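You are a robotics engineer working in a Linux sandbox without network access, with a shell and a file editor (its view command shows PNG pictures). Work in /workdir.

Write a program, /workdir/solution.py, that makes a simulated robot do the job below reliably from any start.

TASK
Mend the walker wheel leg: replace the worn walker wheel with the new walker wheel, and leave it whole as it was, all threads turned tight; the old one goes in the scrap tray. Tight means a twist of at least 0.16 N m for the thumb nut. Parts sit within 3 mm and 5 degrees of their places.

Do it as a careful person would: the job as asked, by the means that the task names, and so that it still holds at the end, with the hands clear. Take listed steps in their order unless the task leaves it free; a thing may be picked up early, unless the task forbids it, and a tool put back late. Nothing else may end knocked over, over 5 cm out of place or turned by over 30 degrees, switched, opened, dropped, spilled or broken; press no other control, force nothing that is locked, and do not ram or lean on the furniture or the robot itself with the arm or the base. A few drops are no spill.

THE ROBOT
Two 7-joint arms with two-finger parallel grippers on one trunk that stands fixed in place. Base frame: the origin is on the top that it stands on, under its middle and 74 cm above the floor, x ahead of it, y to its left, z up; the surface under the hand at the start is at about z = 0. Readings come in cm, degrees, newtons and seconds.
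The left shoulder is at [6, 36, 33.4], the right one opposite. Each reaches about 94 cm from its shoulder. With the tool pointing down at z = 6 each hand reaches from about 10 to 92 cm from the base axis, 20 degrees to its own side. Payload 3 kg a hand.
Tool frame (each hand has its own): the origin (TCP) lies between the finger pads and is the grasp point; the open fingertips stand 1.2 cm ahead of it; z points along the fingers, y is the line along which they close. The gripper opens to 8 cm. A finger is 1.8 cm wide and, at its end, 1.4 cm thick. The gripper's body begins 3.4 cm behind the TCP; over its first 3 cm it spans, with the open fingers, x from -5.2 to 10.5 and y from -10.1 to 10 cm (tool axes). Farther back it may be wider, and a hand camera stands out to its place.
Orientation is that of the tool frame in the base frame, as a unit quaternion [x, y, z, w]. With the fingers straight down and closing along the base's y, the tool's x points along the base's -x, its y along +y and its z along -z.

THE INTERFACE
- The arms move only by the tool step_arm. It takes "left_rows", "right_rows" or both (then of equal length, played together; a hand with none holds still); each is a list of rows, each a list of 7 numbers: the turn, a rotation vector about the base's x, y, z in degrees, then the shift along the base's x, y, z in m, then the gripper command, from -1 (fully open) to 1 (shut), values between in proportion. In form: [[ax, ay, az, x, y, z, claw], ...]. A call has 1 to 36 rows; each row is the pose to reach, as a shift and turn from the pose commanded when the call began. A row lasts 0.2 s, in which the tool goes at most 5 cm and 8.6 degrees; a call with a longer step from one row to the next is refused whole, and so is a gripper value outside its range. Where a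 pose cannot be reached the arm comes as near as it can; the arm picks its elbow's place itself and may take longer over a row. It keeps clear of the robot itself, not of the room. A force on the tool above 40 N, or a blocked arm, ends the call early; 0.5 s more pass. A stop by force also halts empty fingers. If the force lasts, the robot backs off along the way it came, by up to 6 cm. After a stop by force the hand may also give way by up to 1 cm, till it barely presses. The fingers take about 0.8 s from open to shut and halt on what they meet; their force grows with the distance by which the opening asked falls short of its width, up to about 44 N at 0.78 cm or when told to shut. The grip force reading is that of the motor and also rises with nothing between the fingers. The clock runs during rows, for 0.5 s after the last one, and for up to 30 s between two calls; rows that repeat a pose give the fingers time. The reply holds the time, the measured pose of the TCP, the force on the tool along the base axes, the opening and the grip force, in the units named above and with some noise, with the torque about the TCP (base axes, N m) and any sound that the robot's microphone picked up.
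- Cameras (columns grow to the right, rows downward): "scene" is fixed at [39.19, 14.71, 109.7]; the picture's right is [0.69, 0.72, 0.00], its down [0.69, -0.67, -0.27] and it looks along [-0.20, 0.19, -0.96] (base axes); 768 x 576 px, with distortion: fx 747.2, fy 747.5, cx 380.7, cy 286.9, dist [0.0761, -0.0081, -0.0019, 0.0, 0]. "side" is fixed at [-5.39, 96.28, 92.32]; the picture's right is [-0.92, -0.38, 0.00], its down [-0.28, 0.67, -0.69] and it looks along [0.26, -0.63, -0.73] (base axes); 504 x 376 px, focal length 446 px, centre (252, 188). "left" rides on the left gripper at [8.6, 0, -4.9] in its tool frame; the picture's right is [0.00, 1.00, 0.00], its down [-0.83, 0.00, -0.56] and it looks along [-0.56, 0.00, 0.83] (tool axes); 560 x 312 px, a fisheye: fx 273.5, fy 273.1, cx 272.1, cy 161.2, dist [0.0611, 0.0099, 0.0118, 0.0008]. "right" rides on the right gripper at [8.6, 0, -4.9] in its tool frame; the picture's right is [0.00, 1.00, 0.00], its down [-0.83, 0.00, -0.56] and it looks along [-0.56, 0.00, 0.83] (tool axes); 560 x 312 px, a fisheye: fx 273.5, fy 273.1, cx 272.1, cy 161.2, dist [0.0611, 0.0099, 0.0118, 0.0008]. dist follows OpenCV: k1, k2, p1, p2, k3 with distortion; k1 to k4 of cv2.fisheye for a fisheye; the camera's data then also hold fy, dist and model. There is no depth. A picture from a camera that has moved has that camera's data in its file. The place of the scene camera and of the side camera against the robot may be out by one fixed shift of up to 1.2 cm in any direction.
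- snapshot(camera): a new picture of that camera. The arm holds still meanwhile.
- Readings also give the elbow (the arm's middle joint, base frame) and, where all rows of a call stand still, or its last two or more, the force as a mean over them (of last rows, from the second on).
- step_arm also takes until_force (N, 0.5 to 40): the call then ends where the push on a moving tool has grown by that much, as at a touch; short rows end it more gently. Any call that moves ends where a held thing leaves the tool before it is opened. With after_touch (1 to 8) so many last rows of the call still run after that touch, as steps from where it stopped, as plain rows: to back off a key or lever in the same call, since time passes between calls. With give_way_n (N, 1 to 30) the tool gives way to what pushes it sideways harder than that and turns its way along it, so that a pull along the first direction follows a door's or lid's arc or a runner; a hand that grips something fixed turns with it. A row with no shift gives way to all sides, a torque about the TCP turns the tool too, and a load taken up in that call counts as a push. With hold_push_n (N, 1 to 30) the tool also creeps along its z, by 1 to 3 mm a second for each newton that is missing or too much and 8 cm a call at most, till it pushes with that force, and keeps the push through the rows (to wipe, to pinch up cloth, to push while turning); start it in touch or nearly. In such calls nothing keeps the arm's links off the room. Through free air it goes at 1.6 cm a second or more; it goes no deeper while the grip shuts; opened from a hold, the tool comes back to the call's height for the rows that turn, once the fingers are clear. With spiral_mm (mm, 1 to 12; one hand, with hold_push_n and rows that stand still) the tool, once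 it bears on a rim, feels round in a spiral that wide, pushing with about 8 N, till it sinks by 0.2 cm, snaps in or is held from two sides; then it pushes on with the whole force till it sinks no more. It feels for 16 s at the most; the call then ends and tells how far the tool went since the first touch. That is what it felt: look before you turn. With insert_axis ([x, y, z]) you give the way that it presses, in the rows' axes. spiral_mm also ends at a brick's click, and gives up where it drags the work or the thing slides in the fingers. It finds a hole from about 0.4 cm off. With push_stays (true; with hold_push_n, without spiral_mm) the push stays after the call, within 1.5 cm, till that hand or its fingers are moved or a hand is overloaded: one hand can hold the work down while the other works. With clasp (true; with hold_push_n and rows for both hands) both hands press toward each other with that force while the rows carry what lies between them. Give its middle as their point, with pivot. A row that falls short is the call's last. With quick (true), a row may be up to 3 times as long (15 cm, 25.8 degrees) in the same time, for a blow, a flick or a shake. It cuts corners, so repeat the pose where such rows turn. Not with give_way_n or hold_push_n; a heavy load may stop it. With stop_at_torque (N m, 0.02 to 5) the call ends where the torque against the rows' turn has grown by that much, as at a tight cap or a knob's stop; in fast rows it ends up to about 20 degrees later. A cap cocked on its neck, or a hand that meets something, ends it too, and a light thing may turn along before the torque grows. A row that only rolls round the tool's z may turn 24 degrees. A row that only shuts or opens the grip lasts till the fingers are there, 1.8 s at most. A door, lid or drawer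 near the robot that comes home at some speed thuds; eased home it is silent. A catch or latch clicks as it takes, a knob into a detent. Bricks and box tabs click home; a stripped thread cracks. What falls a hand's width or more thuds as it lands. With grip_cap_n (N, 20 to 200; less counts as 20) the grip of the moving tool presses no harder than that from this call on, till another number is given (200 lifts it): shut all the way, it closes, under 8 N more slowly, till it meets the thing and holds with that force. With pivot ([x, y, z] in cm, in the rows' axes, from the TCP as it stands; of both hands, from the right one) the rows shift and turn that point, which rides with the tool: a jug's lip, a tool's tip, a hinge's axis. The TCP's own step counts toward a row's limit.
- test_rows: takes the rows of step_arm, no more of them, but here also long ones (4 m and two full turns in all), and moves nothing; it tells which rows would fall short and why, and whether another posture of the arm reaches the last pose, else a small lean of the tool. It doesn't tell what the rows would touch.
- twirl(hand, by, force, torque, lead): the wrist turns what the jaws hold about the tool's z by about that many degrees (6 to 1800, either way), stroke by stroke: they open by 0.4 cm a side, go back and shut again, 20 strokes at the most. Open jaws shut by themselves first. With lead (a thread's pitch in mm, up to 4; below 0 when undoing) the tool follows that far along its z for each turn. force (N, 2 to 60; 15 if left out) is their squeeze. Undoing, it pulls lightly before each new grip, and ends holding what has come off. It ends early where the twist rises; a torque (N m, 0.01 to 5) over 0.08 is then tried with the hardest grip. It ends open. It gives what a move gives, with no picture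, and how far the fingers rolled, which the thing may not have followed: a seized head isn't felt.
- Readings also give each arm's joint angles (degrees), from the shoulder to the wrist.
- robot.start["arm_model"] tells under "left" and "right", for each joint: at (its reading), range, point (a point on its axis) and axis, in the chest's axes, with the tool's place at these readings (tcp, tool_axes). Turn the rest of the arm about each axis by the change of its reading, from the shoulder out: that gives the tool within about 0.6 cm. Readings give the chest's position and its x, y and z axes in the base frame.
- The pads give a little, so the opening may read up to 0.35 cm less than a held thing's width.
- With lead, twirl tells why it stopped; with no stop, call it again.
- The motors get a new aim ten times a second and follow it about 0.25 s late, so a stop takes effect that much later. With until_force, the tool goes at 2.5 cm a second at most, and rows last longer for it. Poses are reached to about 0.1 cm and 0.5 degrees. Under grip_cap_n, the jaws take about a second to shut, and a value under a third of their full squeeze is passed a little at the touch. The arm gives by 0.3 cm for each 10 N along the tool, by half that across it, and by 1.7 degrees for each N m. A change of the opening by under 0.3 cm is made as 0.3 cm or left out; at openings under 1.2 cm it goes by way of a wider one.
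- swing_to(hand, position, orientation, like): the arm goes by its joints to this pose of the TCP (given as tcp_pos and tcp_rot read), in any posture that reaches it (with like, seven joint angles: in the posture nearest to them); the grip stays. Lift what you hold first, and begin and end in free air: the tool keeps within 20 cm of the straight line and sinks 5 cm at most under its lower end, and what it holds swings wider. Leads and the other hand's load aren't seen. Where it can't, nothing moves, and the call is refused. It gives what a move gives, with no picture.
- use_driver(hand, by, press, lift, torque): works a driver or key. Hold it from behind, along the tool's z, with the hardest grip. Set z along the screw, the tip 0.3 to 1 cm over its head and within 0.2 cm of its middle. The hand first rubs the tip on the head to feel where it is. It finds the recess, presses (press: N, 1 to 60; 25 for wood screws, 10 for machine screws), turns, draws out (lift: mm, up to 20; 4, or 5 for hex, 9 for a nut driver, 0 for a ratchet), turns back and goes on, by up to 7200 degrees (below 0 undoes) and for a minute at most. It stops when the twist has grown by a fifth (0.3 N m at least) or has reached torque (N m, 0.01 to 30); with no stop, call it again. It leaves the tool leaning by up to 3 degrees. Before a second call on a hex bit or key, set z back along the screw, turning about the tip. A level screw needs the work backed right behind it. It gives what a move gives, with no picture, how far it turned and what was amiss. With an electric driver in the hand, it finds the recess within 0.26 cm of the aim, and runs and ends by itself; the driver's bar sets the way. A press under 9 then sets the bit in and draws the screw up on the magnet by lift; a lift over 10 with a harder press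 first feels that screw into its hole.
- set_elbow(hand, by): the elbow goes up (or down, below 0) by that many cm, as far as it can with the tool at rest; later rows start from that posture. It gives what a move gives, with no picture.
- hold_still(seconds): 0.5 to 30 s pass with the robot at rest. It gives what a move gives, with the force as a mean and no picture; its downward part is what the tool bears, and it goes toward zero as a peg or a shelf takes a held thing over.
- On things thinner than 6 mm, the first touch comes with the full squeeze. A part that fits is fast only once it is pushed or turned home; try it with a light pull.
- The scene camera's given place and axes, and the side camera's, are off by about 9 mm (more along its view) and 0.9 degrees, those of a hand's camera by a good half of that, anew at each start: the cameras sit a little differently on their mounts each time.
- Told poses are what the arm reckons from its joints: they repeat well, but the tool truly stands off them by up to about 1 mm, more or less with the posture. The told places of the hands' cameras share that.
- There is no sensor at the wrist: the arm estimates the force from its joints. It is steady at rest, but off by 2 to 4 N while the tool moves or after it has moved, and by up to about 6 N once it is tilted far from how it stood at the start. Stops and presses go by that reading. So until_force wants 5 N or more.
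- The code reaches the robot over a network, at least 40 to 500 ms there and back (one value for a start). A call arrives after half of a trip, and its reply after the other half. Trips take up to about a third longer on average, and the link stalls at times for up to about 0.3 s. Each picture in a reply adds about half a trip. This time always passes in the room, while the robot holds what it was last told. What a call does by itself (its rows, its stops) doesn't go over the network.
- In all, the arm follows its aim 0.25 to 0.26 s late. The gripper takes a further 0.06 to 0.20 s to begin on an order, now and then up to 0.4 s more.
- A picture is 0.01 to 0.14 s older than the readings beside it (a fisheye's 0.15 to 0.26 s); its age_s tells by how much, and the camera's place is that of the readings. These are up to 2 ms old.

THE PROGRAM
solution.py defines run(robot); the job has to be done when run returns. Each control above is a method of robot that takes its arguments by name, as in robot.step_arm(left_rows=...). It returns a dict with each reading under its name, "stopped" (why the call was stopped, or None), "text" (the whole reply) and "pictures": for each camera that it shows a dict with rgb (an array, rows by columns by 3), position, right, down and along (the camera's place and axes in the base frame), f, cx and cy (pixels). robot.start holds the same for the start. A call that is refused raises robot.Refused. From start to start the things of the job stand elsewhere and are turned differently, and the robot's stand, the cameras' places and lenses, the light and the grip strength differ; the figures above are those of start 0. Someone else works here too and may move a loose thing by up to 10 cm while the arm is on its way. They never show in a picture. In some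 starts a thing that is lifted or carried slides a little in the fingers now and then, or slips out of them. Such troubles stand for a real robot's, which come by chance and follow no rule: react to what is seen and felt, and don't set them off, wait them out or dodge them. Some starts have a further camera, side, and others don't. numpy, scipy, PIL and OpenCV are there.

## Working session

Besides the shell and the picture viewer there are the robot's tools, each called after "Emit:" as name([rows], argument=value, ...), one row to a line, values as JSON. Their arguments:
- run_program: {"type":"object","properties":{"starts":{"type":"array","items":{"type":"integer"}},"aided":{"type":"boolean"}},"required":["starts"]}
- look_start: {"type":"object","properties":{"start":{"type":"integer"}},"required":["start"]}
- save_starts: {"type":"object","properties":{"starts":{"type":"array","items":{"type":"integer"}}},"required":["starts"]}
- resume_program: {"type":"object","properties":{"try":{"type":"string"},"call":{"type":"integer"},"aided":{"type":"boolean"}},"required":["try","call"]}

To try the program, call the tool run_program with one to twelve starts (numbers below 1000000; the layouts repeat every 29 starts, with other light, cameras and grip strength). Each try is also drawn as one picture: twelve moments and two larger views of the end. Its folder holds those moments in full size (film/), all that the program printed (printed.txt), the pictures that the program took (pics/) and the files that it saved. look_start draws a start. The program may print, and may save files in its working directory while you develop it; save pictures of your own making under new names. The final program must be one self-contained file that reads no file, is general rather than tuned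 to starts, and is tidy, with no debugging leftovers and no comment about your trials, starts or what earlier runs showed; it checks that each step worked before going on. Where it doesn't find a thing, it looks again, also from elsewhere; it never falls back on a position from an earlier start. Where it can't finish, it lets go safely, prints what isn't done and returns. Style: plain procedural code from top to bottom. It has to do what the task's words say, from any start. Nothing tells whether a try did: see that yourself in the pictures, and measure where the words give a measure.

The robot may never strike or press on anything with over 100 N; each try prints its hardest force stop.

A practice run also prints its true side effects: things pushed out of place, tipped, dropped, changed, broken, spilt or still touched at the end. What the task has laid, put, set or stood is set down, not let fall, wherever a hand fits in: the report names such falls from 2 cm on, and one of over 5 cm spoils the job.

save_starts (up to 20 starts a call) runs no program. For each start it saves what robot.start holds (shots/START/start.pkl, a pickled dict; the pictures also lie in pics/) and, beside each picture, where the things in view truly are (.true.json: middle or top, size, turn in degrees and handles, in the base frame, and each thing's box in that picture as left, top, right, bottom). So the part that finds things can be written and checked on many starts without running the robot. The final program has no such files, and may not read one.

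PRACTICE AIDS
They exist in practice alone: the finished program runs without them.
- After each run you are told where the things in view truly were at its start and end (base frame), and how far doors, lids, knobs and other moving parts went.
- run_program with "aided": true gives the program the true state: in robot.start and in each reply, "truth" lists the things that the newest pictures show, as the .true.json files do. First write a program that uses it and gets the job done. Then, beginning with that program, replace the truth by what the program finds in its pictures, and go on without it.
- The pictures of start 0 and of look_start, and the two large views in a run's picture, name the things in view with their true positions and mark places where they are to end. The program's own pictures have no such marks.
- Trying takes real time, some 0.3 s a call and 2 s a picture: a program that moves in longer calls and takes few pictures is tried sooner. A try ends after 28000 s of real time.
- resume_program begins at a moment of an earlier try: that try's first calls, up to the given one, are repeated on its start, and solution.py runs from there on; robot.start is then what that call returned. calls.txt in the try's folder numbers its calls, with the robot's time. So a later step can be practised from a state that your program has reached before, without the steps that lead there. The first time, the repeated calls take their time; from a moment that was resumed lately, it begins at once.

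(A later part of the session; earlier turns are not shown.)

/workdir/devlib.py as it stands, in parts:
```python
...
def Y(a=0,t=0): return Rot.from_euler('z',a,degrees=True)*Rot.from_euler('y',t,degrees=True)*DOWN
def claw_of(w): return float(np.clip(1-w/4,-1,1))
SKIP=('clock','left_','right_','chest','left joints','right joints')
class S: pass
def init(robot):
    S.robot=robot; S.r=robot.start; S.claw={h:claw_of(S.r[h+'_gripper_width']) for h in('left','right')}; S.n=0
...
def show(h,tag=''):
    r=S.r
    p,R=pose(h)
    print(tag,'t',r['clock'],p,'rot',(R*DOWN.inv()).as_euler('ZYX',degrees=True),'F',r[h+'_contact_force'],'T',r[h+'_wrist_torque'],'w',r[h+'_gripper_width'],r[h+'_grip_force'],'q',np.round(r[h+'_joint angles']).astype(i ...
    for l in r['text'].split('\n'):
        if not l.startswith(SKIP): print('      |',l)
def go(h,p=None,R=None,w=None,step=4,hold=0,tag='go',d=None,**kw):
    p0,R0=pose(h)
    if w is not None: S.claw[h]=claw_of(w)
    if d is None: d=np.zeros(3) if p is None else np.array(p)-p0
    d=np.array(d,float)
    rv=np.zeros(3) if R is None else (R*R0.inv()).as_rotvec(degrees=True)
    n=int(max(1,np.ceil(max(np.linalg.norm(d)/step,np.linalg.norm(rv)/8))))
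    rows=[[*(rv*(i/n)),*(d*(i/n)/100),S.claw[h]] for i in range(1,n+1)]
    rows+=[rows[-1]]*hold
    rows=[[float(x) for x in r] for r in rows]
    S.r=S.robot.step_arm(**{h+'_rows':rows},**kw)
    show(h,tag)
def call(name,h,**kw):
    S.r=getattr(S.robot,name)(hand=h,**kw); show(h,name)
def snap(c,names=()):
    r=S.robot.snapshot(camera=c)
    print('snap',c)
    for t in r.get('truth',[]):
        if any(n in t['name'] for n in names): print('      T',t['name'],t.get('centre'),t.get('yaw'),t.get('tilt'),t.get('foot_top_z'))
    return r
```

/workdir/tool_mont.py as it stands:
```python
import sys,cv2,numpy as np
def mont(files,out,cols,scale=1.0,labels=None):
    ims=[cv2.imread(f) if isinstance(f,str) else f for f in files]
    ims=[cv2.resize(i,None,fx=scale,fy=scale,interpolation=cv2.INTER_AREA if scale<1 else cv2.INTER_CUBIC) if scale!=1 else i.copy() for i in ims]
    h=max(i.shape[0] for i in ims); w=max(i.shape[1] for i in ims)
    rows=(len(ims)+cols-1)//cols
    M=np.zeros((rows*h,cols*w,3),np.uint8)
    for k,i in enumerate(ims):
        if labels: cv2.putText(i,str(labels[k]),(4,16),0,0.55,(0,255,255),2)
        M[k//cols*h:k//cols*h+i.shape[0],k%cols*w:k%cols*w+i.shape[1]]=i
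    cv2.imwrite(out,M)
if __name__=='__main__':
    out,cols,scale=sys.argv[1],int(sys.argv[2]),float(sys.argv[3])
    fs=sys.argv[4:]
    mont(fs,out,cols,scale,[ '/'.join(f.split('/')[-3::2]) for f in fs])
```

Emit:
resume_program(try="004_start1", call=33, aided=true)

```text
start 1: the program ran to its end; ended at 162 s after 14 calls; force stops 0; side effects: none; picture: runs/005_start1/film.png
truly, at the start (base frame, cm): new walker wheel middle [23.4, -24.7, 1.7], turned 158.0 degrees; spacer bush middle [36.0, 4.0, 10.5], turned -90.0 degrees; axle washer middle [36.0, 4.0, 11.3], turned -90.0 degrees; thumb nut middle [36.0, 4.0, 12.2], turned -90.0 degrees; axle cap middle [36.0, 4.0, 14.1], turned -90.0 degrees; worn walker wheel middle [36.0, 4.0, 8.1], turned -90.0 degrees; scrap top [21.2, -3.2, 0.4], turned -83.0 degrees; wheel leaflet middle [58.1, 14.7, 13.3], turned -84.0 degrees; knurled knob middle [41.0, -41.0, 1.0], turned -90.0 degrees; window lid middle [33.0, -42.5, 1.2], turned -90.0 degrees
truly, at the end (base frame, cm): new walker wheel middle [23.4, -24.7, 1.7], turned 158.0 degrees; spacer bush middle [36.0, 4.0, 10.5], turned -90.0 degrees; axle washer middle [36.0, 4.0, 11.3], turned -90.0 degrees; thumb nut middle [36.0, 4.0, 12.6], turned -59.0 degrees; axle cap middle [40.0, -16.0, 0.9], turned -91.0 degrees; worn walker wheel middle [36.0, 4.0, 8.1], turned -90.0 degrees; scrap top [21.2, -3.2, 0.4], turned -83.0 degrees; scrap tray middle [21.2, -3.2, 1.8], turned -83.0 degrees; peg board middle [23.5, 20.0, 0.9], turned -90.0 degrees; wheel leaflet middle [58.1, 14.7, 13.3], turned -84.0 degrees
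go t 45.0 [ 39.98 -16.    19.99] rot [ 0.11 -0.23  0.11] F [-2.6, -2.1, -2.6] T [0.42, -0.31, 0.03] w 1.71 45.3 q [-44, -51, 77, 151, 59, 62, -12] stop None
go t 46.6 [ 40.04 -15.93   2.26] rot [-0.34 -0.   -0.11] F [-0.3, 0.0, -1.1] T [0.21, -0.01, -0.03] w 1.71 45.4 q [-70, -52, 117, 146, 86, 45, -25] stop None
go t 48.5 [ 40.02 -15.98   1.48] rot [-0.34 -0.   -0.11] F [-0.8, 1.8, -1.0] T [0.11, 0.03, -0.05] w 1.71 45.2 q [-71, -53, 118, 145, 88, 45, -26] stop stopped in row 7 (right hand): the force on the tool changed by as much as was asked; the commanded pose now lies on the row's line, as far along as the tool got
      | stopped in row 7 (right hand): the force on the tool changed by as much as was asked; the commanded pose now lies on the row's line, as far along as the tool got
snap right
      T axle cap [40.0, -16.0, 0.9] -91.0 0 [0.0, 1.8]
go t 50.1 [ 40.02 -15.98   1.48] rot [-0.34 -0.   -0.11] F [-0.8, 1.8, -1.0] T [0.1, 0.01, -0.04] w 3.5 0.2 q [-71, -53, 118, 145, 88, 45, -26] stop None
snap right
      T axle cap [40.0, -16.0, 0.9] -91.0 0 [0.0, 1.8]
go t 52.0 [ 39.95 -15.99  19.98] rot [-0.34 -0.11 -0.11] F [-0.9, -1.2, -2.9] T [0.21, 0.12, 0.05] w 3.5 0.0 q [-43, -50, 77, 151, 58, 61, -10] stop None
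go t 53.8 [36.02  3.97 20.02] rot [-0.11 -0.11 -0.34] F [-3.8, -0.4, -1.4] T [0.4, -0.47, -0.04] w 4.51 0.0 q [-43, -53, 90, 131, 60, 66, 13] stop None
go t 55.2 [36.07  4.05 12.81] rot [0.   0.11 0.11] F [-2.3, 1.4, -0.5] T [0.01, -0.21, -0.03] w 4.51 0.1 q [-49, -54, 102, 132, 68, 60, 9] stop None
snap right
      T thumb nut [36.0, 4.0, 12.2] -90.0 0 [11.5, 12.9]
twirl t 98.4 [36.04  4.01 12.91] rot [178.74  -0.23   0.  ] F [-0.6, 0.0, -0.9] T [0.27, 0.15, 0.01] w 4.73 0.1 q [-77, -19, 132, 136, 26, 34, -144] stop None
      | fingers rolled: -360.0
      | strokes: 5
snap right
      T thumb nut [36.0, 4.0, 12.3] -109.0 0 [11.6, 13.0]
twirl t 161.3 [35.92  3.97 13.14] rot [-130.97    0.27    0.5 ] F [-0.7, -1.1, -1.0] T [0.32, 0.03, -0.08] w 4.51 0.1 q [-77, -18, 133, 137, 23, 33, -192] stop None
      | fingers rolled: -770.0
      | strokes: 5
snap right
      T thumb nut [36.0, 4.0, 12.6] -59.0 0 [11.9, 13.3]
```

```bash
cd /workdir; python3 - <<'E'
import re
s=open('devlib.py').read()
s=s.replace("""    for l in r['text'].split('\\n'):
        if not l.startswith(SKIP): print('      |',l)""","""    for l in r['text'].split('\\n'):
        if not l.startswith(SKIP) and not l.startswith('stopped in'): print('      |',l)""")
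s=s.replace("print(tag,'t',r['clock'],p,'rot'","print(tag,'t',r['clock'],'real %.0f'%(time.time()-S.t0),p,'rot'").replace("S.n=0","S.t0=time.time()")
s=s.replace("'stop',r['stopped'])","(r['stopped'] or '')[:90])")
open('devlib.py','w').write(s)
E
cat > solution.py <<'E'
import sys; sys.path.insert(0,'/workdir')
from devlib import *
def run(robot):
    init(robot)
    h='right'
    for i in range(4):
        call('twirl',h,by=-1800,force=30,lead=-1.25); snap(h,['nut'])
        if S.r[h+'_gripper_width']<3.3: break
E
```

```text
(no output)
```

Emit:
resume_program(try="005_start1", call=47, aided=true)

```text
start 1: the program ran to its end; ended at 286 s after 4 calls; force stops 0; side effects: ww nut is still touched; picture: runs/006_start1/film.png
truly, at the start (base frame, cm): new walker wheel middle [23.4, -24.7, 1.7], turned 158.0 degrees; spacer bush middle [36.0, 4.0, 10.5], turned -90.0 degrees; axle washer middle [36.0, 4.0, 11.3], turned -90.0 degrees; thumb nut middle [36.0, 4.0, 12.2], turned -90.0 degrees; axle cap middle [36.0, 4.0, 14.1], turned -90.0 degrees; worn walker wheel middle [36.0, 4.0, 8.1], turned -90.0 degrees; scrap top [21.2, -3.2, 0.4], turned -83.0 degrees; wheel leaflet middle [58.1, 14.7, 13.3], turned -84.0 degrees; knurled knob middle [41.0, -41.0, 1.0], turned -90.0 degrees; window lid middle [33.0, -42.5, 1.2], turned -90.0 degrees
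truly, at the end (base frame, cm): new walker wheel middle [23.4, -24.7, 1.7], turned 158.0 degrees; spacer bush middle [36.0, 4.0, 10.5], turned -90.0 degrees; axle washer middle [36.0, 4.0, 11.3], turned -90.0 degrees; thumb nut middle [36.0, 4.0, 13.5], turned -59.0 degrees; axle cap middle [40.0, -16.0, 0.9], turned -91.0 degrees; worn walker wheel middle [36.0, 4.0, 8.1], turned -90.0 degrees; scrap top [21.2, -3.2, 0.4], turned -83.0 degrees; scrap tray middle [21.2, -3.2, 1.8], turned -83.0 degrees; peg board middle [23.5, 20.0, 0.9], turned -90.0 degrees; wheel leaflet middle [58.1, 14.7, 13.3], turned -84.0 degrees
twirl t 224.7 real 120 [35.98  4.02 13.4 ] rot [-130.97    0.82   -0.13] F [-1.0, -1.0, -1.5] T [0.29, 0.13, -0.13] w 4.51 0.1 q [-77, -17, 133, 137, 24, 32, -193] 
      | fingers rolled: -720.0
      | strokes: 5
snap right
      T thumb nut [36.0, 4.0, 12.8] -59.0 0 [12.1, 13.5]
twirl t 286.1 real 238 [35.94  3.99 14.13] rot [-131.07    0.46   -0.17] F [-2.5, -0.9, -1.8] T [0.18, -0.03, -0.18] w 2.91 27.0 q [-76, -16, 131, 137, 23, 34, -192] it has come off its thread and is still held
      | fingers rolled: -720.0
      | strokes: 5
      | stopped: it has come off its thread and is still held
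snap right
      T thumb nut [36.0, 4.0, 13.5] -59.0 2 [12.7, 14.2]
```

```bash
cd /workdir; tail -3 runs/005_start1/calls.txt
```

```text
45 98.5 s snapshot
46 161.3 s twirl
47 161.4 s snapshot
```

```bash
cd /workdir; cat > solution.py <<'E'
import sys; sys.path.insert(0,'/workdir')
from devlib import *
def run(robot):
    init(robot)
    h='right'; S.claw[h]=1
    snap(h,['nut'])
    go(h,[36,4,17.5],step=1); snap(h,['nut'])
    go(h,[36,4,20],Y(0)); snap(h,['nut'])
    go(h,[40,-10,20],Y(0))
    go(h,[40,-10,2.0],Y(0))
    go(h,d=[0,0,-1.5],step=.15,until_force=5); snap(h,['nut'])
    go(h,w=4.5,hold=2); 
    go(h,[40,-10,6]); snap(h,['nut'])
    go(h,[40,-10,20])
    go(h,[36,4,18],Y(0),w=4.5); snap(h)
    go(h,[36,4,12.3],Y(0),step=1,until_force=8); snap(h,['washer'])
    go(h,w=0,hold=4); snap(h,['washer'])
    go(h,[36,4,18],step=1); snap(h,['washer'])
    go(h,[46,-10,18],Y(0))
    go(h,[46,-10,2.0],Y(0))
    go(h,d=[0,0,-1.5],step=.15,until_force=5); snap(h,['washer'])
    go(h,w=4.5,hold=2); 
    go(h,[46,-10,6]); snap(h,['washer'])
    go(h,[46,-10,20])
    go(h,[36,4,13],Y(0),w=6)
    go(h,d=[0,0,-3],step=.15,until_force=5); snap(h,['spacer'])
    snap('scene'); snap('side')
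E
```

```text
(no output)
```

Emit:
resume_program(try="006_start1", call=51, aided=true)

```text
start 1: the program ran to its end; ended at 319 s after 34 calls; force stops 0; side effects: none; picture: runs/007_start1/film.png
truly, at the start (base frame, cm): new walker wheel middle [23.4, -24.7, 1.7], turned 158.0 degrees; spacer bush middle [36.0, 4.0, 10.5], turned -90.0 degrees; axle washer middle [36.0, 4.0, 11.3], turned -90.0 degrees; thumb nut middle [36.0, 4.0, 12.2], turned -90.0 degrees; axle cap middle [36.0, 4.0, 14.1], turned -90.0 degrees; worn walker wheel middle [36.0, 4.0, 8.1], turned -90.0 degrees; scrap top [21.2, -3.2, 0.4], turned -83.0 degrees; wheel leaflet middle [58.1, 14.7, 13.3], turned -84.0 degrees; knurled knob middle [41.0, -41.0, 1.0], turned -90.0 degrees; window lid middle [33.0, -42.5, 1.2], turned -90.0 degrees
truly, at the end (base frame, cm): new walker wheel middle [23.4, -24.7, 1.7], turned 158.0 degrees; spacer bush middle [36.0, 4.0, 10.5], turned -90.0 degrees; axle washer middle [36.0, 4.0, 11.3], turned -90.0 degrees; thumb nut middle [35.9, 3.8, 14.3], turned -12.0 degrees; axle cap middle [40.0, -16.0, 0.9], turned -91.0 degrees; worn walker wheel middle [36.0, 4.0, 8.1], turned -90.0 degrees; scrap top [21.2, -3.2, 0.4], turned -83.0 degrees; scrap tray middle [21.2, -3.2, 1.8], turned -83.0 degrees; wheel leaflet middle [58.1, 14.7, 13.3], turned -84.0 degrees; peg board middle [23.5, 20.0, 0.9], turned -90.0 degrees; knurled knob middle [41.0, -41.0, 1.0], turned -90.0 degrees; window lid middle [33.0, -42.5, 1.2], turned -90.0 degrees
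0.06] w 0.0 33.0 q [-105, -6, 159, 137, -3, 37, -207] 
snap right
      T axle washer [36.0, 4.0, 11.3] -90.0 0 [11.2, 11.5]
go t 304.9 real 51 [36.16  3.53 18.11] rot [-93.62  -1.49   4.1 ] F [-2.7, -1.4, 0.1] T [0.21, 0.01, -0.04] w 0.0 32.8 q [-105, -5, 158, 138, -4, 36, -210] 
      | right hand out of reach, approached as far as the arm can: row 1 (row 1: joint 3, 7 at its end (1 is at the shoulder); short by 0.8 cm and 4.0 degrees)
go t 305.7 real 52 [36.14  3.39 17.93] rot [-93.24  -1.99   4.27] F [-0.9, -1.7, 0.9] T [0.15, 0.03, -0.05] w 0.0 33.4 q [-105, -5, 158, 138, -5, 36, -210] 
      | right hand out of reach, approached as far as the arm can: row 1 (row 1: joint 3, 7 at its end (1 is at the shoulder); short by 1.8 cm and 7.0 degrees)
go t 308.5 real 55 [36.14  3.45 16.78] rot [-93.15  -1.49   4.91] F [0.1, -0.5, 0.5] T [0.11, 0.24, 0.07] w 0.0 33.3 q [-110, -6, 163, 139, -6, 34, -208] stopped in row 10 (right hand): the force on the tool changed by as much as was asked; the
snap right
      T axle washer [36.0, 4.0, 11.3] -90.0 0 [11.2, 11.5]
go t 310.5 real 59 [36.19  3.4  16.75] rot [-93.23  -1.82   4.59] F [-1.3, -0.6, 1.2] T [0.2, 0.06, 0.09] w 4.54 0.1 q [-110, -6, 163, 139, -5, 34, -209] 
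go t 311.3 real 61 [37.35  1.43 15.59] rot [-93.66  -2.03   5.17] F [-1.7, -3.0, 8.9] T [0.0, 0.49, 0.23] w 4.54 0.3 q [-110, -7, 161, 141, -6, 32, -210] 
      | right hand out of reach, approached as far as the arm can: row 1 (row 1: joint 3, 7 at its end (1 is at the shoulder); short by 1.2 cm and 1.0 degrees)
snap right
      T axle washer [36.0, 4.0, 11.3] -90.0 0 [11.2, 11.5]
go t 312.3 real 64 [38.65 -0.45 15.94] rot [-94.27  -2.28   6.33] F [-2.4, 0.6, -1.9] T [-0.05, -0.11, -0.05] w 4.54 0.1 q [-110, -6, 159, 142, -9, 31, -210] 
      | right hand out of reach, approached as far as the arm can: row 1 (row 1: joint 3, 7 at its end (1 is at the shoulder); short by 1.4 cm and 1.0 degrees)
go t 313.6 real 66 [38.48 -0.37 15.95] rot [-93.33  -2.73   6.73] F [-0.9, 0.9, -1.8] T [0.11, 0.02, 0.03] w 6.02 0.0 q [-110, -6, 159, 142, -10, 31, -210] 
      | right hand out of reach, approached as far as the arm can: row 1 (row 1: joint 3, 7 at its end (1 is at the shoulder); short by 0.3 cm and 7.0 degrees)
go t 318.2 real 71 [38.51 -0.3  12.94] rot [-93.33  -2.73   6.73] F [-1.1, -0.6, -1.3] T [0.26, -0.08, -0.03] w 6.02 0.0 q [-113, -10, 162, 142, -9, 27, -210] 
snap right
      T spacer bush [36.0, 4.0, 10.5] -90.0 0 [9.8, 11.2]
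snap scene
snap side
```

```bash
cd /workdir; python3 - <<'E'
s=open('devlib.py').read()
s=s.replace("""    n=int(max(1,np.ceil(max(np.linalg.norm(d)/step""","""    q7=S.r[h+'_joint angles'][6]; sg=1 if h=='left' else -1
    if not -209<q7+sg*rv[2]<119 and abs(rv[2])>30:
        a=np.linalg.norm(rv); rv=rv/a*(a-360)
    n=int(max(1,np.ceil(max(np.linalg.norm(d)/step""")
open('devlib.py','w').write(s)
E
cat > solution.py <<'E'
import sys; sys.path.insert(0,'/workdir')
from devlib import *
def run(robot):
    init(robot)
    h='right'; S.claw[h]=1
    go(h,[36,4,17.5],step=1); snap(h,['nut'])
    S.r=robot.swing_to(hand=h,position=[38,-5,22],orientation=[0,1,0,0],like=[35,0,0,140,0,40,35]); show(h,'swing')
    snap(h,['nut'])
    go(h,[40,-10,20],Y(0))
    go(h,[40,-10,2.0],Y(0))
    go(h,d=[0,0,-1.5],step=.15,until_force=5); snap(h,['nut'])
    go(h,w=4.5,hold=2); 
    go(h,[40,-10,6]); snap(h,['nut'])
    go(h,[40,-10,20])
    go(h,[36,4,18],Y(0),w=4.5); snap(h)
    go(h,[36,4,12.3],Y(0),step=1,until_force=8); snap(h,['washer'])
    go(h,w=0,hold=4); snap(h,['washer'])
    go(h,[36,4,18],step=1); snap(h,['washer'])
    go(h,[46,-10,18],Y(0))
    go(h,[46,-10,2.0],Y(0))
    go(h,d=[0,0,-1.5],step=.15,until_force=5); snap(h,['washer'])
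    go(h,w=4.5,hold=2); 
    go(h,[46,-10,6]); snap(h,['washer'])
    go(h,[46,-10,20])
    go(h,[36,4,13],Y(0),w=6)
    go(h,d=[0,0,-3],step=.15,until_force=5); snap(h,['spacer'])
    snap('scene'); snap('side')
E
```

```text
(no output)
```

Emit:
resume_program(try="006_start1", call=51, aided=true)

```text
start 1: the program ran to its end; ended at 328 s after 33 calls; force stops 2, the hardest at 40 N; side effects: none; picture: runs/008_start1/film.png
truly, at the start (base frame, cm): new walker wheel middle [23.4, -24.7, 1.7], turned 158.0 degrees; spacer bush middle [36.0, 4.0, 10.5], turned -90.0 degrees; axle washer middle [36.0, 4.0, 11.3], turned -90.0 degrees; thumb nut middle [36.0, 4.0, 12.2], turned -90.0 degrees; axle cap middle [36.0, 4.0, 14.1], turned -90.0 degrees; worn walker wheel middle [36.0, 4.0, 8.1], turned -90.0 degrees; scrap top [21.2, -3.2, 0.4], turned -83.0 degrees; wheel leaflet middle [58.1, 14.7, 13.3], turned -84.0 degrees; knurled knob middle [41.0, -41.0, 1.0], turned -90.0 degrees; window lid middle [33.0, -42.5, 1.2], turned -90.0 degrees
truly, at the end (base frame, cm): new walker wheel middle [23.4, -24.7, 1.7], turned 158.0 degrees; spacer bush middle [36.0, 4.0, 10.5], turned -88.0 degrees; axle washer middle [45.9, -10.0, 0.1], turned -89.0 degrees; thumb nut middle [40.1, -9.8, 0.7], turned 73.0 degrees; axle cap middle [40.0, -16.0, 0.9], turned -91.0 degrees; worn walker wheel middle [36.0, 4.1, 8.1], turned -88.0 degrees; scrap top [21.2, -3.2, 0.4], turned -83.0 degrees; scrap tray middle [21.2, -3.2, 1.8], turned -83.0 degrees; peg board middle [23.5, 20.0, 0.9], turned -90.0 degrees; wheel leaflet middle [58.1, 14.7, 13.3], turned -84.0 degrees
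[11.2, 11.5]
go t 309.3 real 45 [36.09  3.96 12.32] rot [-0.11  0.11 -0.34] F [-1.0, 0.5, 0.0] T [0.23, 0.15, 0.02] w 2.66 45.2 q [42, 13, 11, 137, -5, 30, 57] 
      | stops so far: 1, the hardest at 40 N
snap right
      T axle washer [36.0, 4.0, 11.3] -89.0 1 [11.2, 11.5]
go t 311.3 real 50 [35.99  3.92 17.96] rot [-0.11  0.11 -0.34] F [-0.1, -0.7, 0.3] T [-0.01, 0.12, 0.14] w 2.66 44.6 q [41, 6, 12, 137, -2, 38, 55] 
      | stops so far: 1, the hardest at 40 N
snap right
      T axle washer [35.9, 3.9, 17.0] -89.0 1 [16.8, 17.1]
go t 313.1 real 54 [46.01 -9.99 17.99] rot [-0.    0.23 -0.11] F [-1.7, -1.7, -0.9] T [0.18, -0.14, -0.01] w 2.66 45.0 q [30, 2, 3, 141, 0, 37, 33] 
      | stops so far: 1, the hardest at 40 N
go t 314.6 real 57 [45.98 -9.99  2.07] rot [ 0.11 -0.34  0.11] F [-2.1, -1.9, 0.5] T [0.42, -0.18, 0.02] w 2.66 45.2 q [32, 26, 1, 140, -2, 14, 34] 
      | stops so far: 1, the hardest at 40 N
go t 316.9 real 60 [46.1  -9.96  1.23] rot [ 0.11 -0.34  0.11] F [-1.7, -2.3, 1.2] T [0.35, -0.15, 0.15] w 2.66 44.5 q [32, 28, 1, 139, -2, 13, 34] stopped in row 9 (right hand): the force on the tool changed by as much as was asked; the 
      | stops so far: 1, the hardest at 40 N
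snap right
      T axle washer [46.0, -9.9, 0.2] -89.0 1 [0.1, 0.4]
go t 318.7 real 64 [46.   -9.99  1.23] rot [ 0.11 -0.34  0.11] F [-1.8, -1.2, 0.0] T [0.31, -0.1, 0.19] w 4.48 0.2 q [32, 28, 1, 139, -2, 13, 34] 
      | stops so far: 1, the hardest at 40 N
go t 319.8 real 66 [ 45.93 -10.02   6.  ] rot [ 0.11 -0.34  0.11] F [-0.7, -1.1, -3.1] T [0.19, -0.03, -0.11] w 4.48 0.1 q [32, 20, 1, 141, -1, 19, 34] 
      | stops so far: 1, the hardest at 40 N
snap right
      T axle washer [45.9, -10.0, 0.1] -89.0 0 [0.0, 0.3]
go t 321.4 real 68 [46.05 -9.9  19.99] rot [ 0.11 -0.46  0.11] F [-1.3, -0.2, -2.1] T [0.14, -0.18, 0.05] w 4.48 0.0 q [31, 0, 2, 141, 0, 39, 33] 
      | stops so far: 1, the hardest at 40 N
go t 323.0 real 70 [36.    3.9  13.01] rot [-0.23  0.    0.34] F [-1.8, -1.8, -1.4] T [0.3, -0.07, 0.08] w 5.96 0.1 q [42, 12, 10, 138, -4, 30, 56] 
      | stops so far: 1, the hardest at 40 N
go t 326.9 real 73 [36.05  3.95 10.79] rot [-0.11  0.46  0.11] F [-2.1, -1.6, 0.5] T [0.33, -0.09, -0.01] w 5.96 0.0 q [42, 15, 10, 137, -5, 28, 56] stopped in row 17 (right hand): the force on the tool passed its limit at 40 N (the readin
      | stops so far: 2, the hardest at 40 N
snap right
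      T spacer bush [36.0, 4.0, 10.5] -88.0 0 [9.8, 11.2]
snap scene
snap side
```

```bash
cd /workdir; cut -c1-170 runs/008_start1/printed.txt | sed 's/T \[[^]]*\] w/w/'; python3 tool_mont.py v/m1.png 3 1.1 $(ls runs/008_start1/pics/*right.png | tail -11 | sed -n '1p;3p;4p;5p;6p;7p;8p;10p;11p')
```

```text
go t 287.8 real 3 [36.02  3.94 17.46] rot [-131.07    0.46   -0.17] F [-1.2, 1.2, -1.6] w 2.91 44.7 q [-71, -10, 125, 137, 14, 37, -186] 
snap right
      T thumb nut [36.1, 4.0, 16.8] -59.0 2 [16.1, 17.6]
swing t 294.1 real 17 [38.   -4.94 22.02] rot [ 0.23 -0.11 -0.11] F [-1.1, 0.3, -1.5] w 2.91 44.6 q [35, -8, 10, 146, 2, 42, 43] 
snap right
      T thumb nut [38.0, -4.9, 21.3] 72.0 1 [20.6, 22.1]
go t 295.4 real 20 [ 40.01 -10.06  20.01] rot [-0.34  0.12  0.34] F [-2.8, -0.9, -1.7] w 2.91 44.2 q [32, -8, 6, 150, 2, 38, 36] 
go t 297.1 real 23 [40.16 -9.88  5.03] rot [ 0.46 -0.35  0.92] F [-0.8, 0.1, 1.2] w 2.91 44.7 q [35, 17, 2, 150, 0, 12, 37] stopped in row 5 (right 
      | stops so far: 1, the hardest at 40 N
go t 298.4 real 26 [40.15 -9.8   4.97] rot [ 0.57 -0.12  1.26] F [-0.8, -0.1, 1.1] w 2.91 43.7 q [34, 17, 3, 150, 1, 12, 36] stopped in row 3 (right
      | stops so far: 1, the hardest at 40 N
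snap right
      T thumb nut [40.1, -9.8, 4.3] 73.0 2 [3.6, 5.1]
go t 299.9 real 30 [40.19 -9.89  5.02] rot [ 0.45 -0.35  1.14] F [-0.9, -1.2, 1.9] w 4.51 0.0 q [35, 17, 2, 150, 0, 12, 36] 
      | stops so far: 1, the hardest at 40 N
go t 300.8 real 31 [ 39.92 -10.05   5.84] rot [ 0.46 -0.35  0.8 ] F [0.2, -0.9, -1.6] w 4.51 0.0 q [35, 15, 2, 151, 0, 13, 37] 
      | stops so far: 1, the hardest at 40 N
snap right
      T thumb nut [40.1, -9.8, 0.7] 73.0 0 [0.0, 1.4]
go t 302.4 real 34 [40.01 -9.98 20.07] rot [ 0.11 -0.23  0.69] F [-0.8, 0.2, -0.7] w 4.51 0.1 q [34, -8, 3, 150, 2, 37, 36] 
      | stops so far: 1, the hardest at 40 N
go t 304.0 real 37 [35.95  4.12 18.01] rot [ 0.23 -0.    0.23] F [-0.9, -1.1, -2.1] w 4.51 0.1 q [41, 6, 12, 137, -2, 37, 54] 
      | stops so far: 1, the hardest at 40 N
snap right
go t 307.1 real 41 [36.11  3.89 12.31] rot [0.23 0.34 0.  ] F [-0.7, 0.0, -0.6] w 4.51 0.0 q [41, 13, 11, 137, -4, 30, 56] 
      | stops so far: 1, the hardest at 40 N
snap right
      T axle washer [36.0, 4.1, 11.3] -91.0 0 [11.2, 11.5]
go t 309.3 real 45 [36.09  3.96 12.32] rot [-0.11  0.11 -0.34] F [-1.0, 0.5, 0.0] w 2.66 45.2 q [42, 13, 11, 137, -5, 30, 57] 
      | stops so far: 1, the hardest at 40 N
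snap right
      T axle washer [36.0, 4.0, 11.3] -89.0 1 [11.2, 11.5]
go t 311.3 real 50 [35.99  3.92 17.96] rot [-0.11  0.11 -0.34] F [-0.1, -0.7, 0.3] w 2.66 44.6 q [41, 6, 12, 137, -2, 38, 55] 
      | stops so far: 1, the hardest at 40 N
snap right
      T axle washer [35.9, 3.9, 17.0] -89.0 1 [16.8, 17.1]
go t 313.1 real 54 [46.01 -9.99 17.99] rot [-0.    0.23 -0.11] F [-1.7, -1.7, -0.9] w 2.66 45.0 q [30, 2, 3, 141, 0, 37, 33] 
      | stops so far: 1, the hardest at 40 N
go t 314.6 real 57 [45.98 -9.99  2.07] rot [ 0.11 -0.34  0.11] F [-2.1, -1.9, 0.5] w 2.66 45.2 q [32, 26, 1, 140, -2, 14, 34] 
      | stops so far: 1, the hardest at 40 N
go t 316.9 real 60 [46.1  -9.96  1.23] rot [ 0.11 -0.34  0.11] F [-1.7, -2.3, 1.2] w 2.66 44.5 q [32, 28, 1, 139, -2, 13, 34] stopped in row 9 (righ
      | stops so far: 1, the hardest at 40 N
snap right
      T axle washer [46.0, -9.9, 0.2] -89.0 1 [0.1, 0.4]
go t 318.7 real 64 [46.   -9.99  1.23] rot [ 0.11 -0.34  0.11] F [-1.8, -1.2, 0.0] w 4.48 0.2 q [32, 28, 1, 139, -2, 13, 34] 
      | stops so far: 1, the hardest at 40 N
go t 319.8 real 66 [ 45.93 -10.02   6.  ] rot [ 0.11 -0.34  0.11] F [-0.7, -1.1, -3.1] w 4.48 0.1 q [32, 20, 1, 141, -1, 19, 34] 
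      | stops so far: 1, the hardest at 40 N
snap right
      T axle washer [45.9, -10.0, 0.1] -89.0 0 [0.0, 0.3]
go t 321.4 real 68 [46.05 -9.9  19.99] rot [ 0.11 -0.46  0.11] F [-1.3, -0.2, -2.1] w 4.48 0.0 q [31, 0, 2, 141, 0, 39, 33] 
      | stops so far: 1, the hardest at 40 N
go t 323.0 real 70 [36.    3.9  13.01] rot [-0.23  0.    0.34] F [-1.8, -1.8, -1.4] w 5.96 0.1 q [42, 12, 10, 138, -4, 30, 56] 
      | stops so far: 1, the hardest at 40 N
go t 326.9 real 73 [36.05  3.95 10.79] rot [-0.11  0.46  0.11] F [-2.1, -1.6, 0.5] w 5.96 0.0 q [42, 15, 10, 137, -5, 28, 56] stopped in row 17 (ri
      | stops so far: 2, the hardest at 40 N
snap right
      T spacer bush [36.0, 4.0, 10.5] -88.0 0 [9.8, 11.2]
snap scene
snap side
```

View /workdir/v/m1.png

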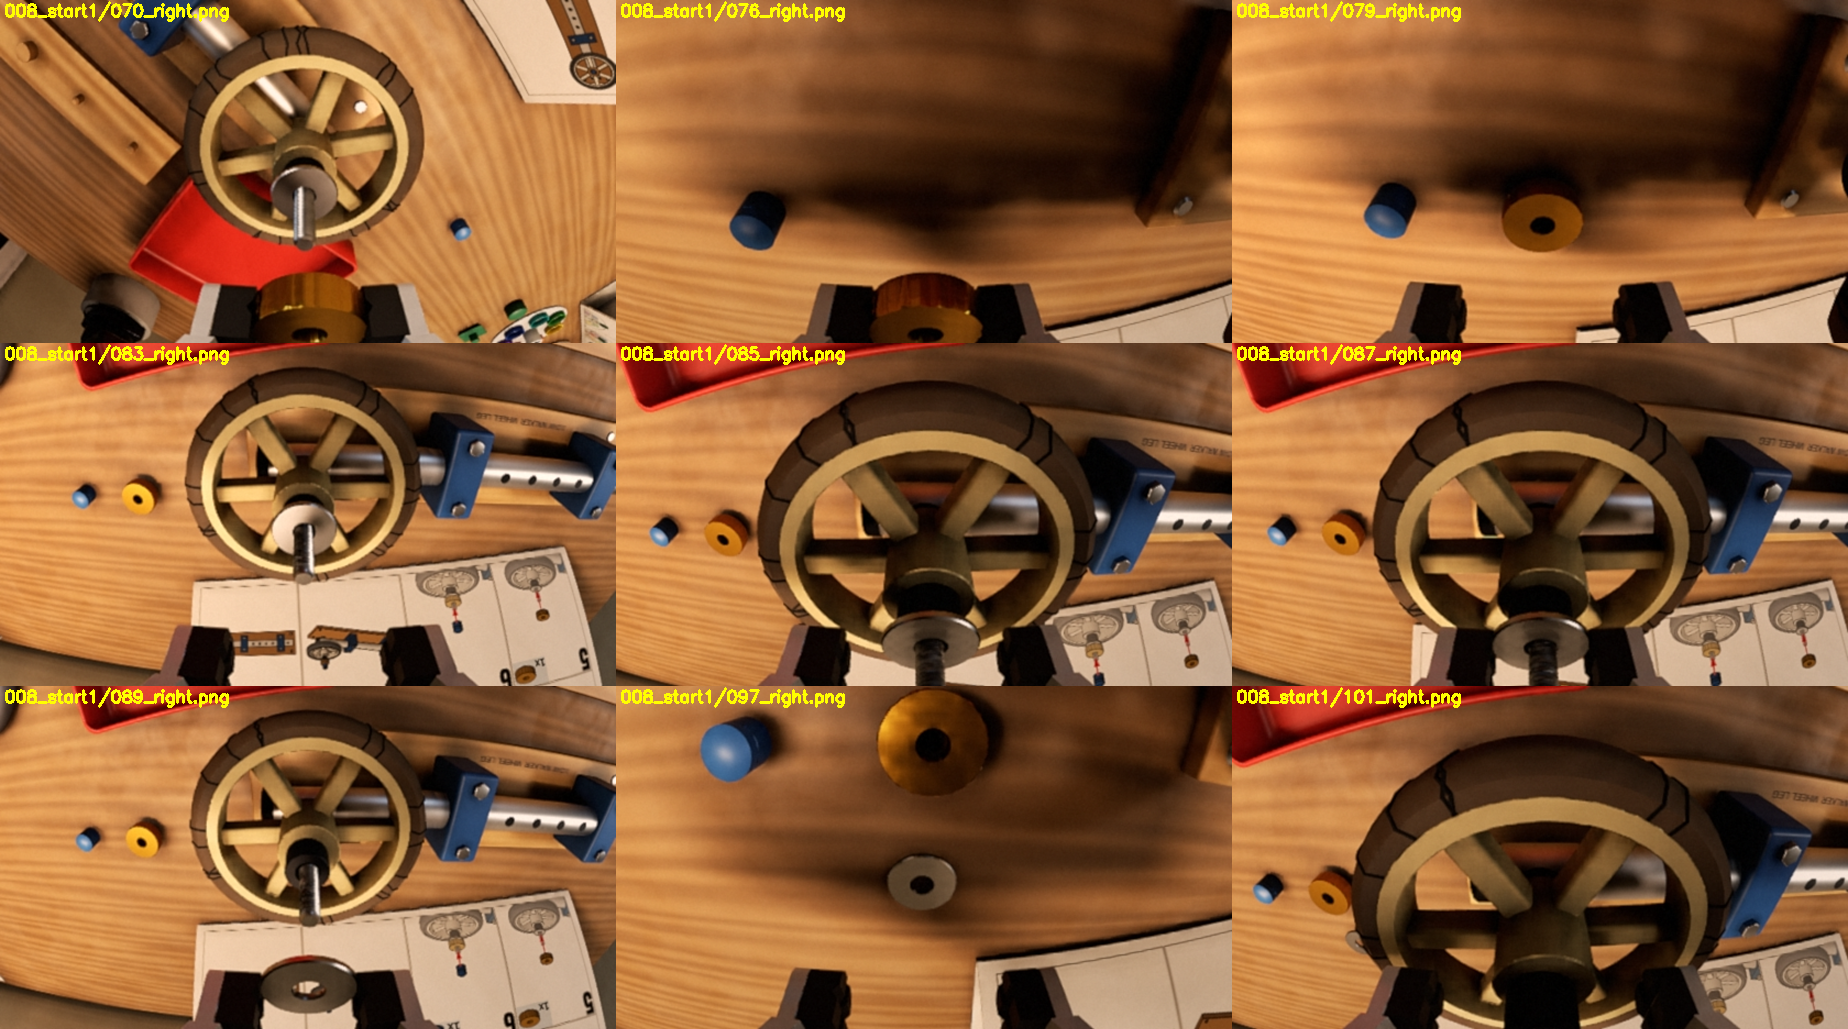

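```bash
cd /workdir; tail -2 runs/008_start1/calls.txt; python3 - <<'E'
s=open('devlib.py').read()
s=s.replace("'T',r[h+'_wrist_torque'],","").replace("SKIP=('clock',","SKIP=('stops so far','clock',").replace("[:90])","[:200].replace('stopped in ',''))")
open('devlib.py','w').write(s)
E
cat > solution.py <<'E'
import sys; sys.path.insert(0,'/workdir')
from devlib import *
def run(robot):
    init(robot)
    print(robot.start['text'][-600:])
    h='right'
    go(h,[36,4,11.6],Y(0),w=3.5); go(h,hold=4); go(h,[36,4,11.6],Y(0)); go(h,[36,4,11.6],Y(0))
    go(h,w=0,hold=4); 
    go(h,[36,4,18],step=1); snap(h,['spacer'])
    go(h,[47,-17,18],Y(0))
    go(h,[47,-17,2.5],Y(0))
    go(h,d=[0,0,-1.5],step=.15,until_force=5); snap(h,['spacer'])
    go(h,w=3.5,hold=1); 
    go(h,[47,-17,20])
    # tilted look at the wheel: fingers point to +y, camera on the upper side
    R=Y(-90+0,35)
    go(h,[36,4,20],Y(-90),w=5)
    go(h,[36,4,18],R); snap(h,['worn'])
    go(h,[36,4,12],R,step=1); snap(h,['worn'])
    go(h,d=[0,0,-2.5],step=.1,until_force=5); snap(h,['worn']); snap('scene'); snap('side')
E
```

```text
83 327.2 s snapshot
84 327.4 s snapshot
```

Emit:
resume_program(try="008_start1", call=81, aided=true)

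```text
start 1: the program ran to its end; ended at 359 s after 22 calls; force stops 1, the hardest at 40 N; side effects: none; picture: runs/009_start1/film.png
truly, at the start (base frame, cm): new walker wheel middle [23.4, -24.7, 1.7], turned 158.0 degrees; spacer bush middle [36.0, 4.0, 10.5], turned -90.0 degrees; axle washer middle [36.0, 4.0, 11.3], turned -90.0 degrees; thumb nut middle [36.0, 4.0, 12.2], turned -90.0 degrees; axle cap middle [36.0, 4.0, 14.1], turned -90.0 degrees; worn walker wheel middle [36.0, 4.0, 8.1], turned -90.0 degrees; scrap top [21.2, -3.2, 0.4], turned -83.0 degrees; wheel leaflet middle [58.1, 14.7, 13.3], turned -84.0 degrees; knurled knob middle [41.0, -41.0, 1.0], turned -90.0 degrees; window lid middle [33.0, -42.5, 1.2], turned -90.0 degrees
truly, at the end (base frame, cm): new walker wheel middle [23.4, -24.7, 1.7], turned 158.0 degrees; spacer bush middle [47.0, -16.9, 0.7], turned -88.0 degrees; axle washer middle [46.0, -10.0, 0.1], turned -89.0 degrees; thumb nut middle [40.1, -9.8, 0.7], turned 73.0 degrees; axle cap middle [40.0, -16.0, 0.9], turned -91.0 degrees; worn walker wheel middle [36.0, 4.1, 8.1], turned -89.0 degrees; scrap top [21.2, -3.2, 0.4], turned -83.0 degrees; scrap tray middle [21.2, -3.2, 1.8], turned -83.0 degrees; peg board middle [23.5, 20.0, 0.9], turned -90.0 degrees; wheel leaflet middle [58.1, 14.7, 13.3], turned -84.0 degrees
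ong as the tool got
go t 328.0 real 1 [35.96  4.01 11.64] rot [-0.11 -0.11  0.11] F [-1.9, -1.5, -1.5] w 3.47 0.0 q [42, 14, 10, 138, -5, 28, 57] 
go t 329.6 real 3 [35.96  4.01 11.64] rot [-0.11 -0.11  0.11] F [-1.8, -1.5, -1.4] w 3.47 0.1 q [42, 14, 10, 138, -5, 28, 57] 
go t 330.4 real 4 [35.97  4.   11.51] rot [-0.23 -0.11  0.11] F [-0.8, -0.8, -1.4] w 3.47 0.0 q [42, 14, 10, 138, -5, 28, 57] 
go t 331.3 real 5 [36.03  3.99 11.63] rot [ 0.34 -0.11  0.11] F [-1.5, -2.3, -1.1] w 3.47 0.0 q [42, 14, 10, 138, -5, 28, 57] 
go t 333.3 real 8 [36.03  4.   11.63] rot [ 0.34  0.34 -0.23] F [-1.3, -2.2, -0.6] w 1.88 44.9 q [42, 14, 10, 137, -5, 29, 56] 
go t 335.3 real 12 [36.01  3.96 18.01] rot [ 0.46  0.34 -0.23] F [-1.2, -0.8, -2.7] w 1.88 44.9 q [41, 6, 12, 137, -2, 38, 54] 
snap right
      T spacer bush [36.0, 3.9, 16.9] -88.0 0 [16.2, 17.6]
go t 337.5 real 17 [ 46.97 -17.04  17.97] rot [-0.34 -0.23  0.12] F [0.2, 1.4, -1.4] w 1.88 45.2 q [26, -2, -1, 146, 0, 35, 25] 
go t 338.9 real 19 [ 46.96 -16.91   2.54] rot [ 0.34 -0.23 -0.34] F [-1.7, -0.3, -1.1] w 1.88 44.6 q [26, 24, -1, 144, -1, 12, 25] 
go t 340.8 real 22 [ 47.   -16.88   1.82] rot [ 0.34 -0.23 -0.34] F [-2.8, -1.3, 0.1] w 1.88 45.1 q [26, 25, -1, 144, -1, 11, 25] row 7 (right hand): the force on the tool changed by as much as was asked; the commanded pose now lies on the row's line, as far along as the tool got
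snap right
      T spacer bush [47.0, -16.9, 0.7] -88.0 0 [0.0, 1.4]
go t 342.2 real 25 [ 47.   -16.88   1.82] rot [ 0.34 -0.23 -0.34] F [-3.0, -1.6, -0.4] w 3.5 0.0 q [26, 25, -1, 144, -1, 11, 25] 
go t 343.9 real 27 [ 47.01 -17.04  19.98] rot [ 0.34 -0.34 -0.34] F [-0.8, -0.9, -1.4] w 3.5 0.0 q [25, -4, 0, 146, -1, 38, 25] 
go t 349.1 real 32 [36.04  3.98 20.  ] rot [-90.4    0.32  -0.  ] F [-1.2, -2.3, 0.0] w 4.98 0.1 q [-43, -54, 90, 131, 62, 67, 102] 
go t 350.8 real 34 [35.96  4.05 18.09] rot [-89.32  34.82   0.81] F [-2.5, -1.8, -0.4] w 4.98 0.0 q [-41, -40, 92, 144, 100, 54, 70] 
snap right
      T worn walker wheel [36.0, 4.1, 8.1] -89.0 0 [6.4, 9.8]
go t 352.9 real 37 [35.99  3.92 11.94] rot [-90.31  35.23  -0.44] F [-2.1, -1.0, 0.4] w 4.98 0.0 q [-52, -43, 104, 143, 110, 56, 63] 
snap right
      T worn walker wheel [36.0, 4.1, 8.1] -89.0 0 [6.4, 9.8]
go t 358.7 real 44 [36.04  3.97  9.41] rot [-90.21  35.05  -0.41] F [-3.0, -2.1, -0.7] w 4.98 0.0 q [-56, -46, 109, 142, 114, 56, 60] 
snap right
      T worn walker wheel [36.0, 4.1, 8.1] -89.0 0 [6.4, 9.8]
snap scene
snap side
```

```bash
cd /workdir; head -c 700 runs/009_start1/printed.txt | tail -c 520; echo; python3 tool_mont.py v/m1.png 3 1 $(ls runs/009_start1/pics/*right.png | tail -3)  $(ls runs/009_start1/pics/*scene.png | tail -1)  $(ls runs/009_start1/pics/*side.png | tail -1)
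```

```text
37.4, -4.7, 27.6, 56.3]
right_elbow: [17.11, -24.1, 61.7]
right joints allow a turn about the tool's z of: [70.0, -300.0]
chest position: [0.01, -0.0, 33.4]
chest axes: [[1.0, 0.0, 0.0], [0.0, 1.0, 0.0], [0.0, 0.0, 1.0]]
stops so far: 1, the hardest at 40 N
stopped in row 17 (right hand): the force on the tool changed by as much as was asked; the commanded pose now lies on the row's line, as far along as the tool got
go t 328.0 real 1 [35.96  4.01 11.64] rot [-0.11 -0.11  0.11] F [-1.9, -1.5, -1.5] w 3.47 0.0 q [42
```

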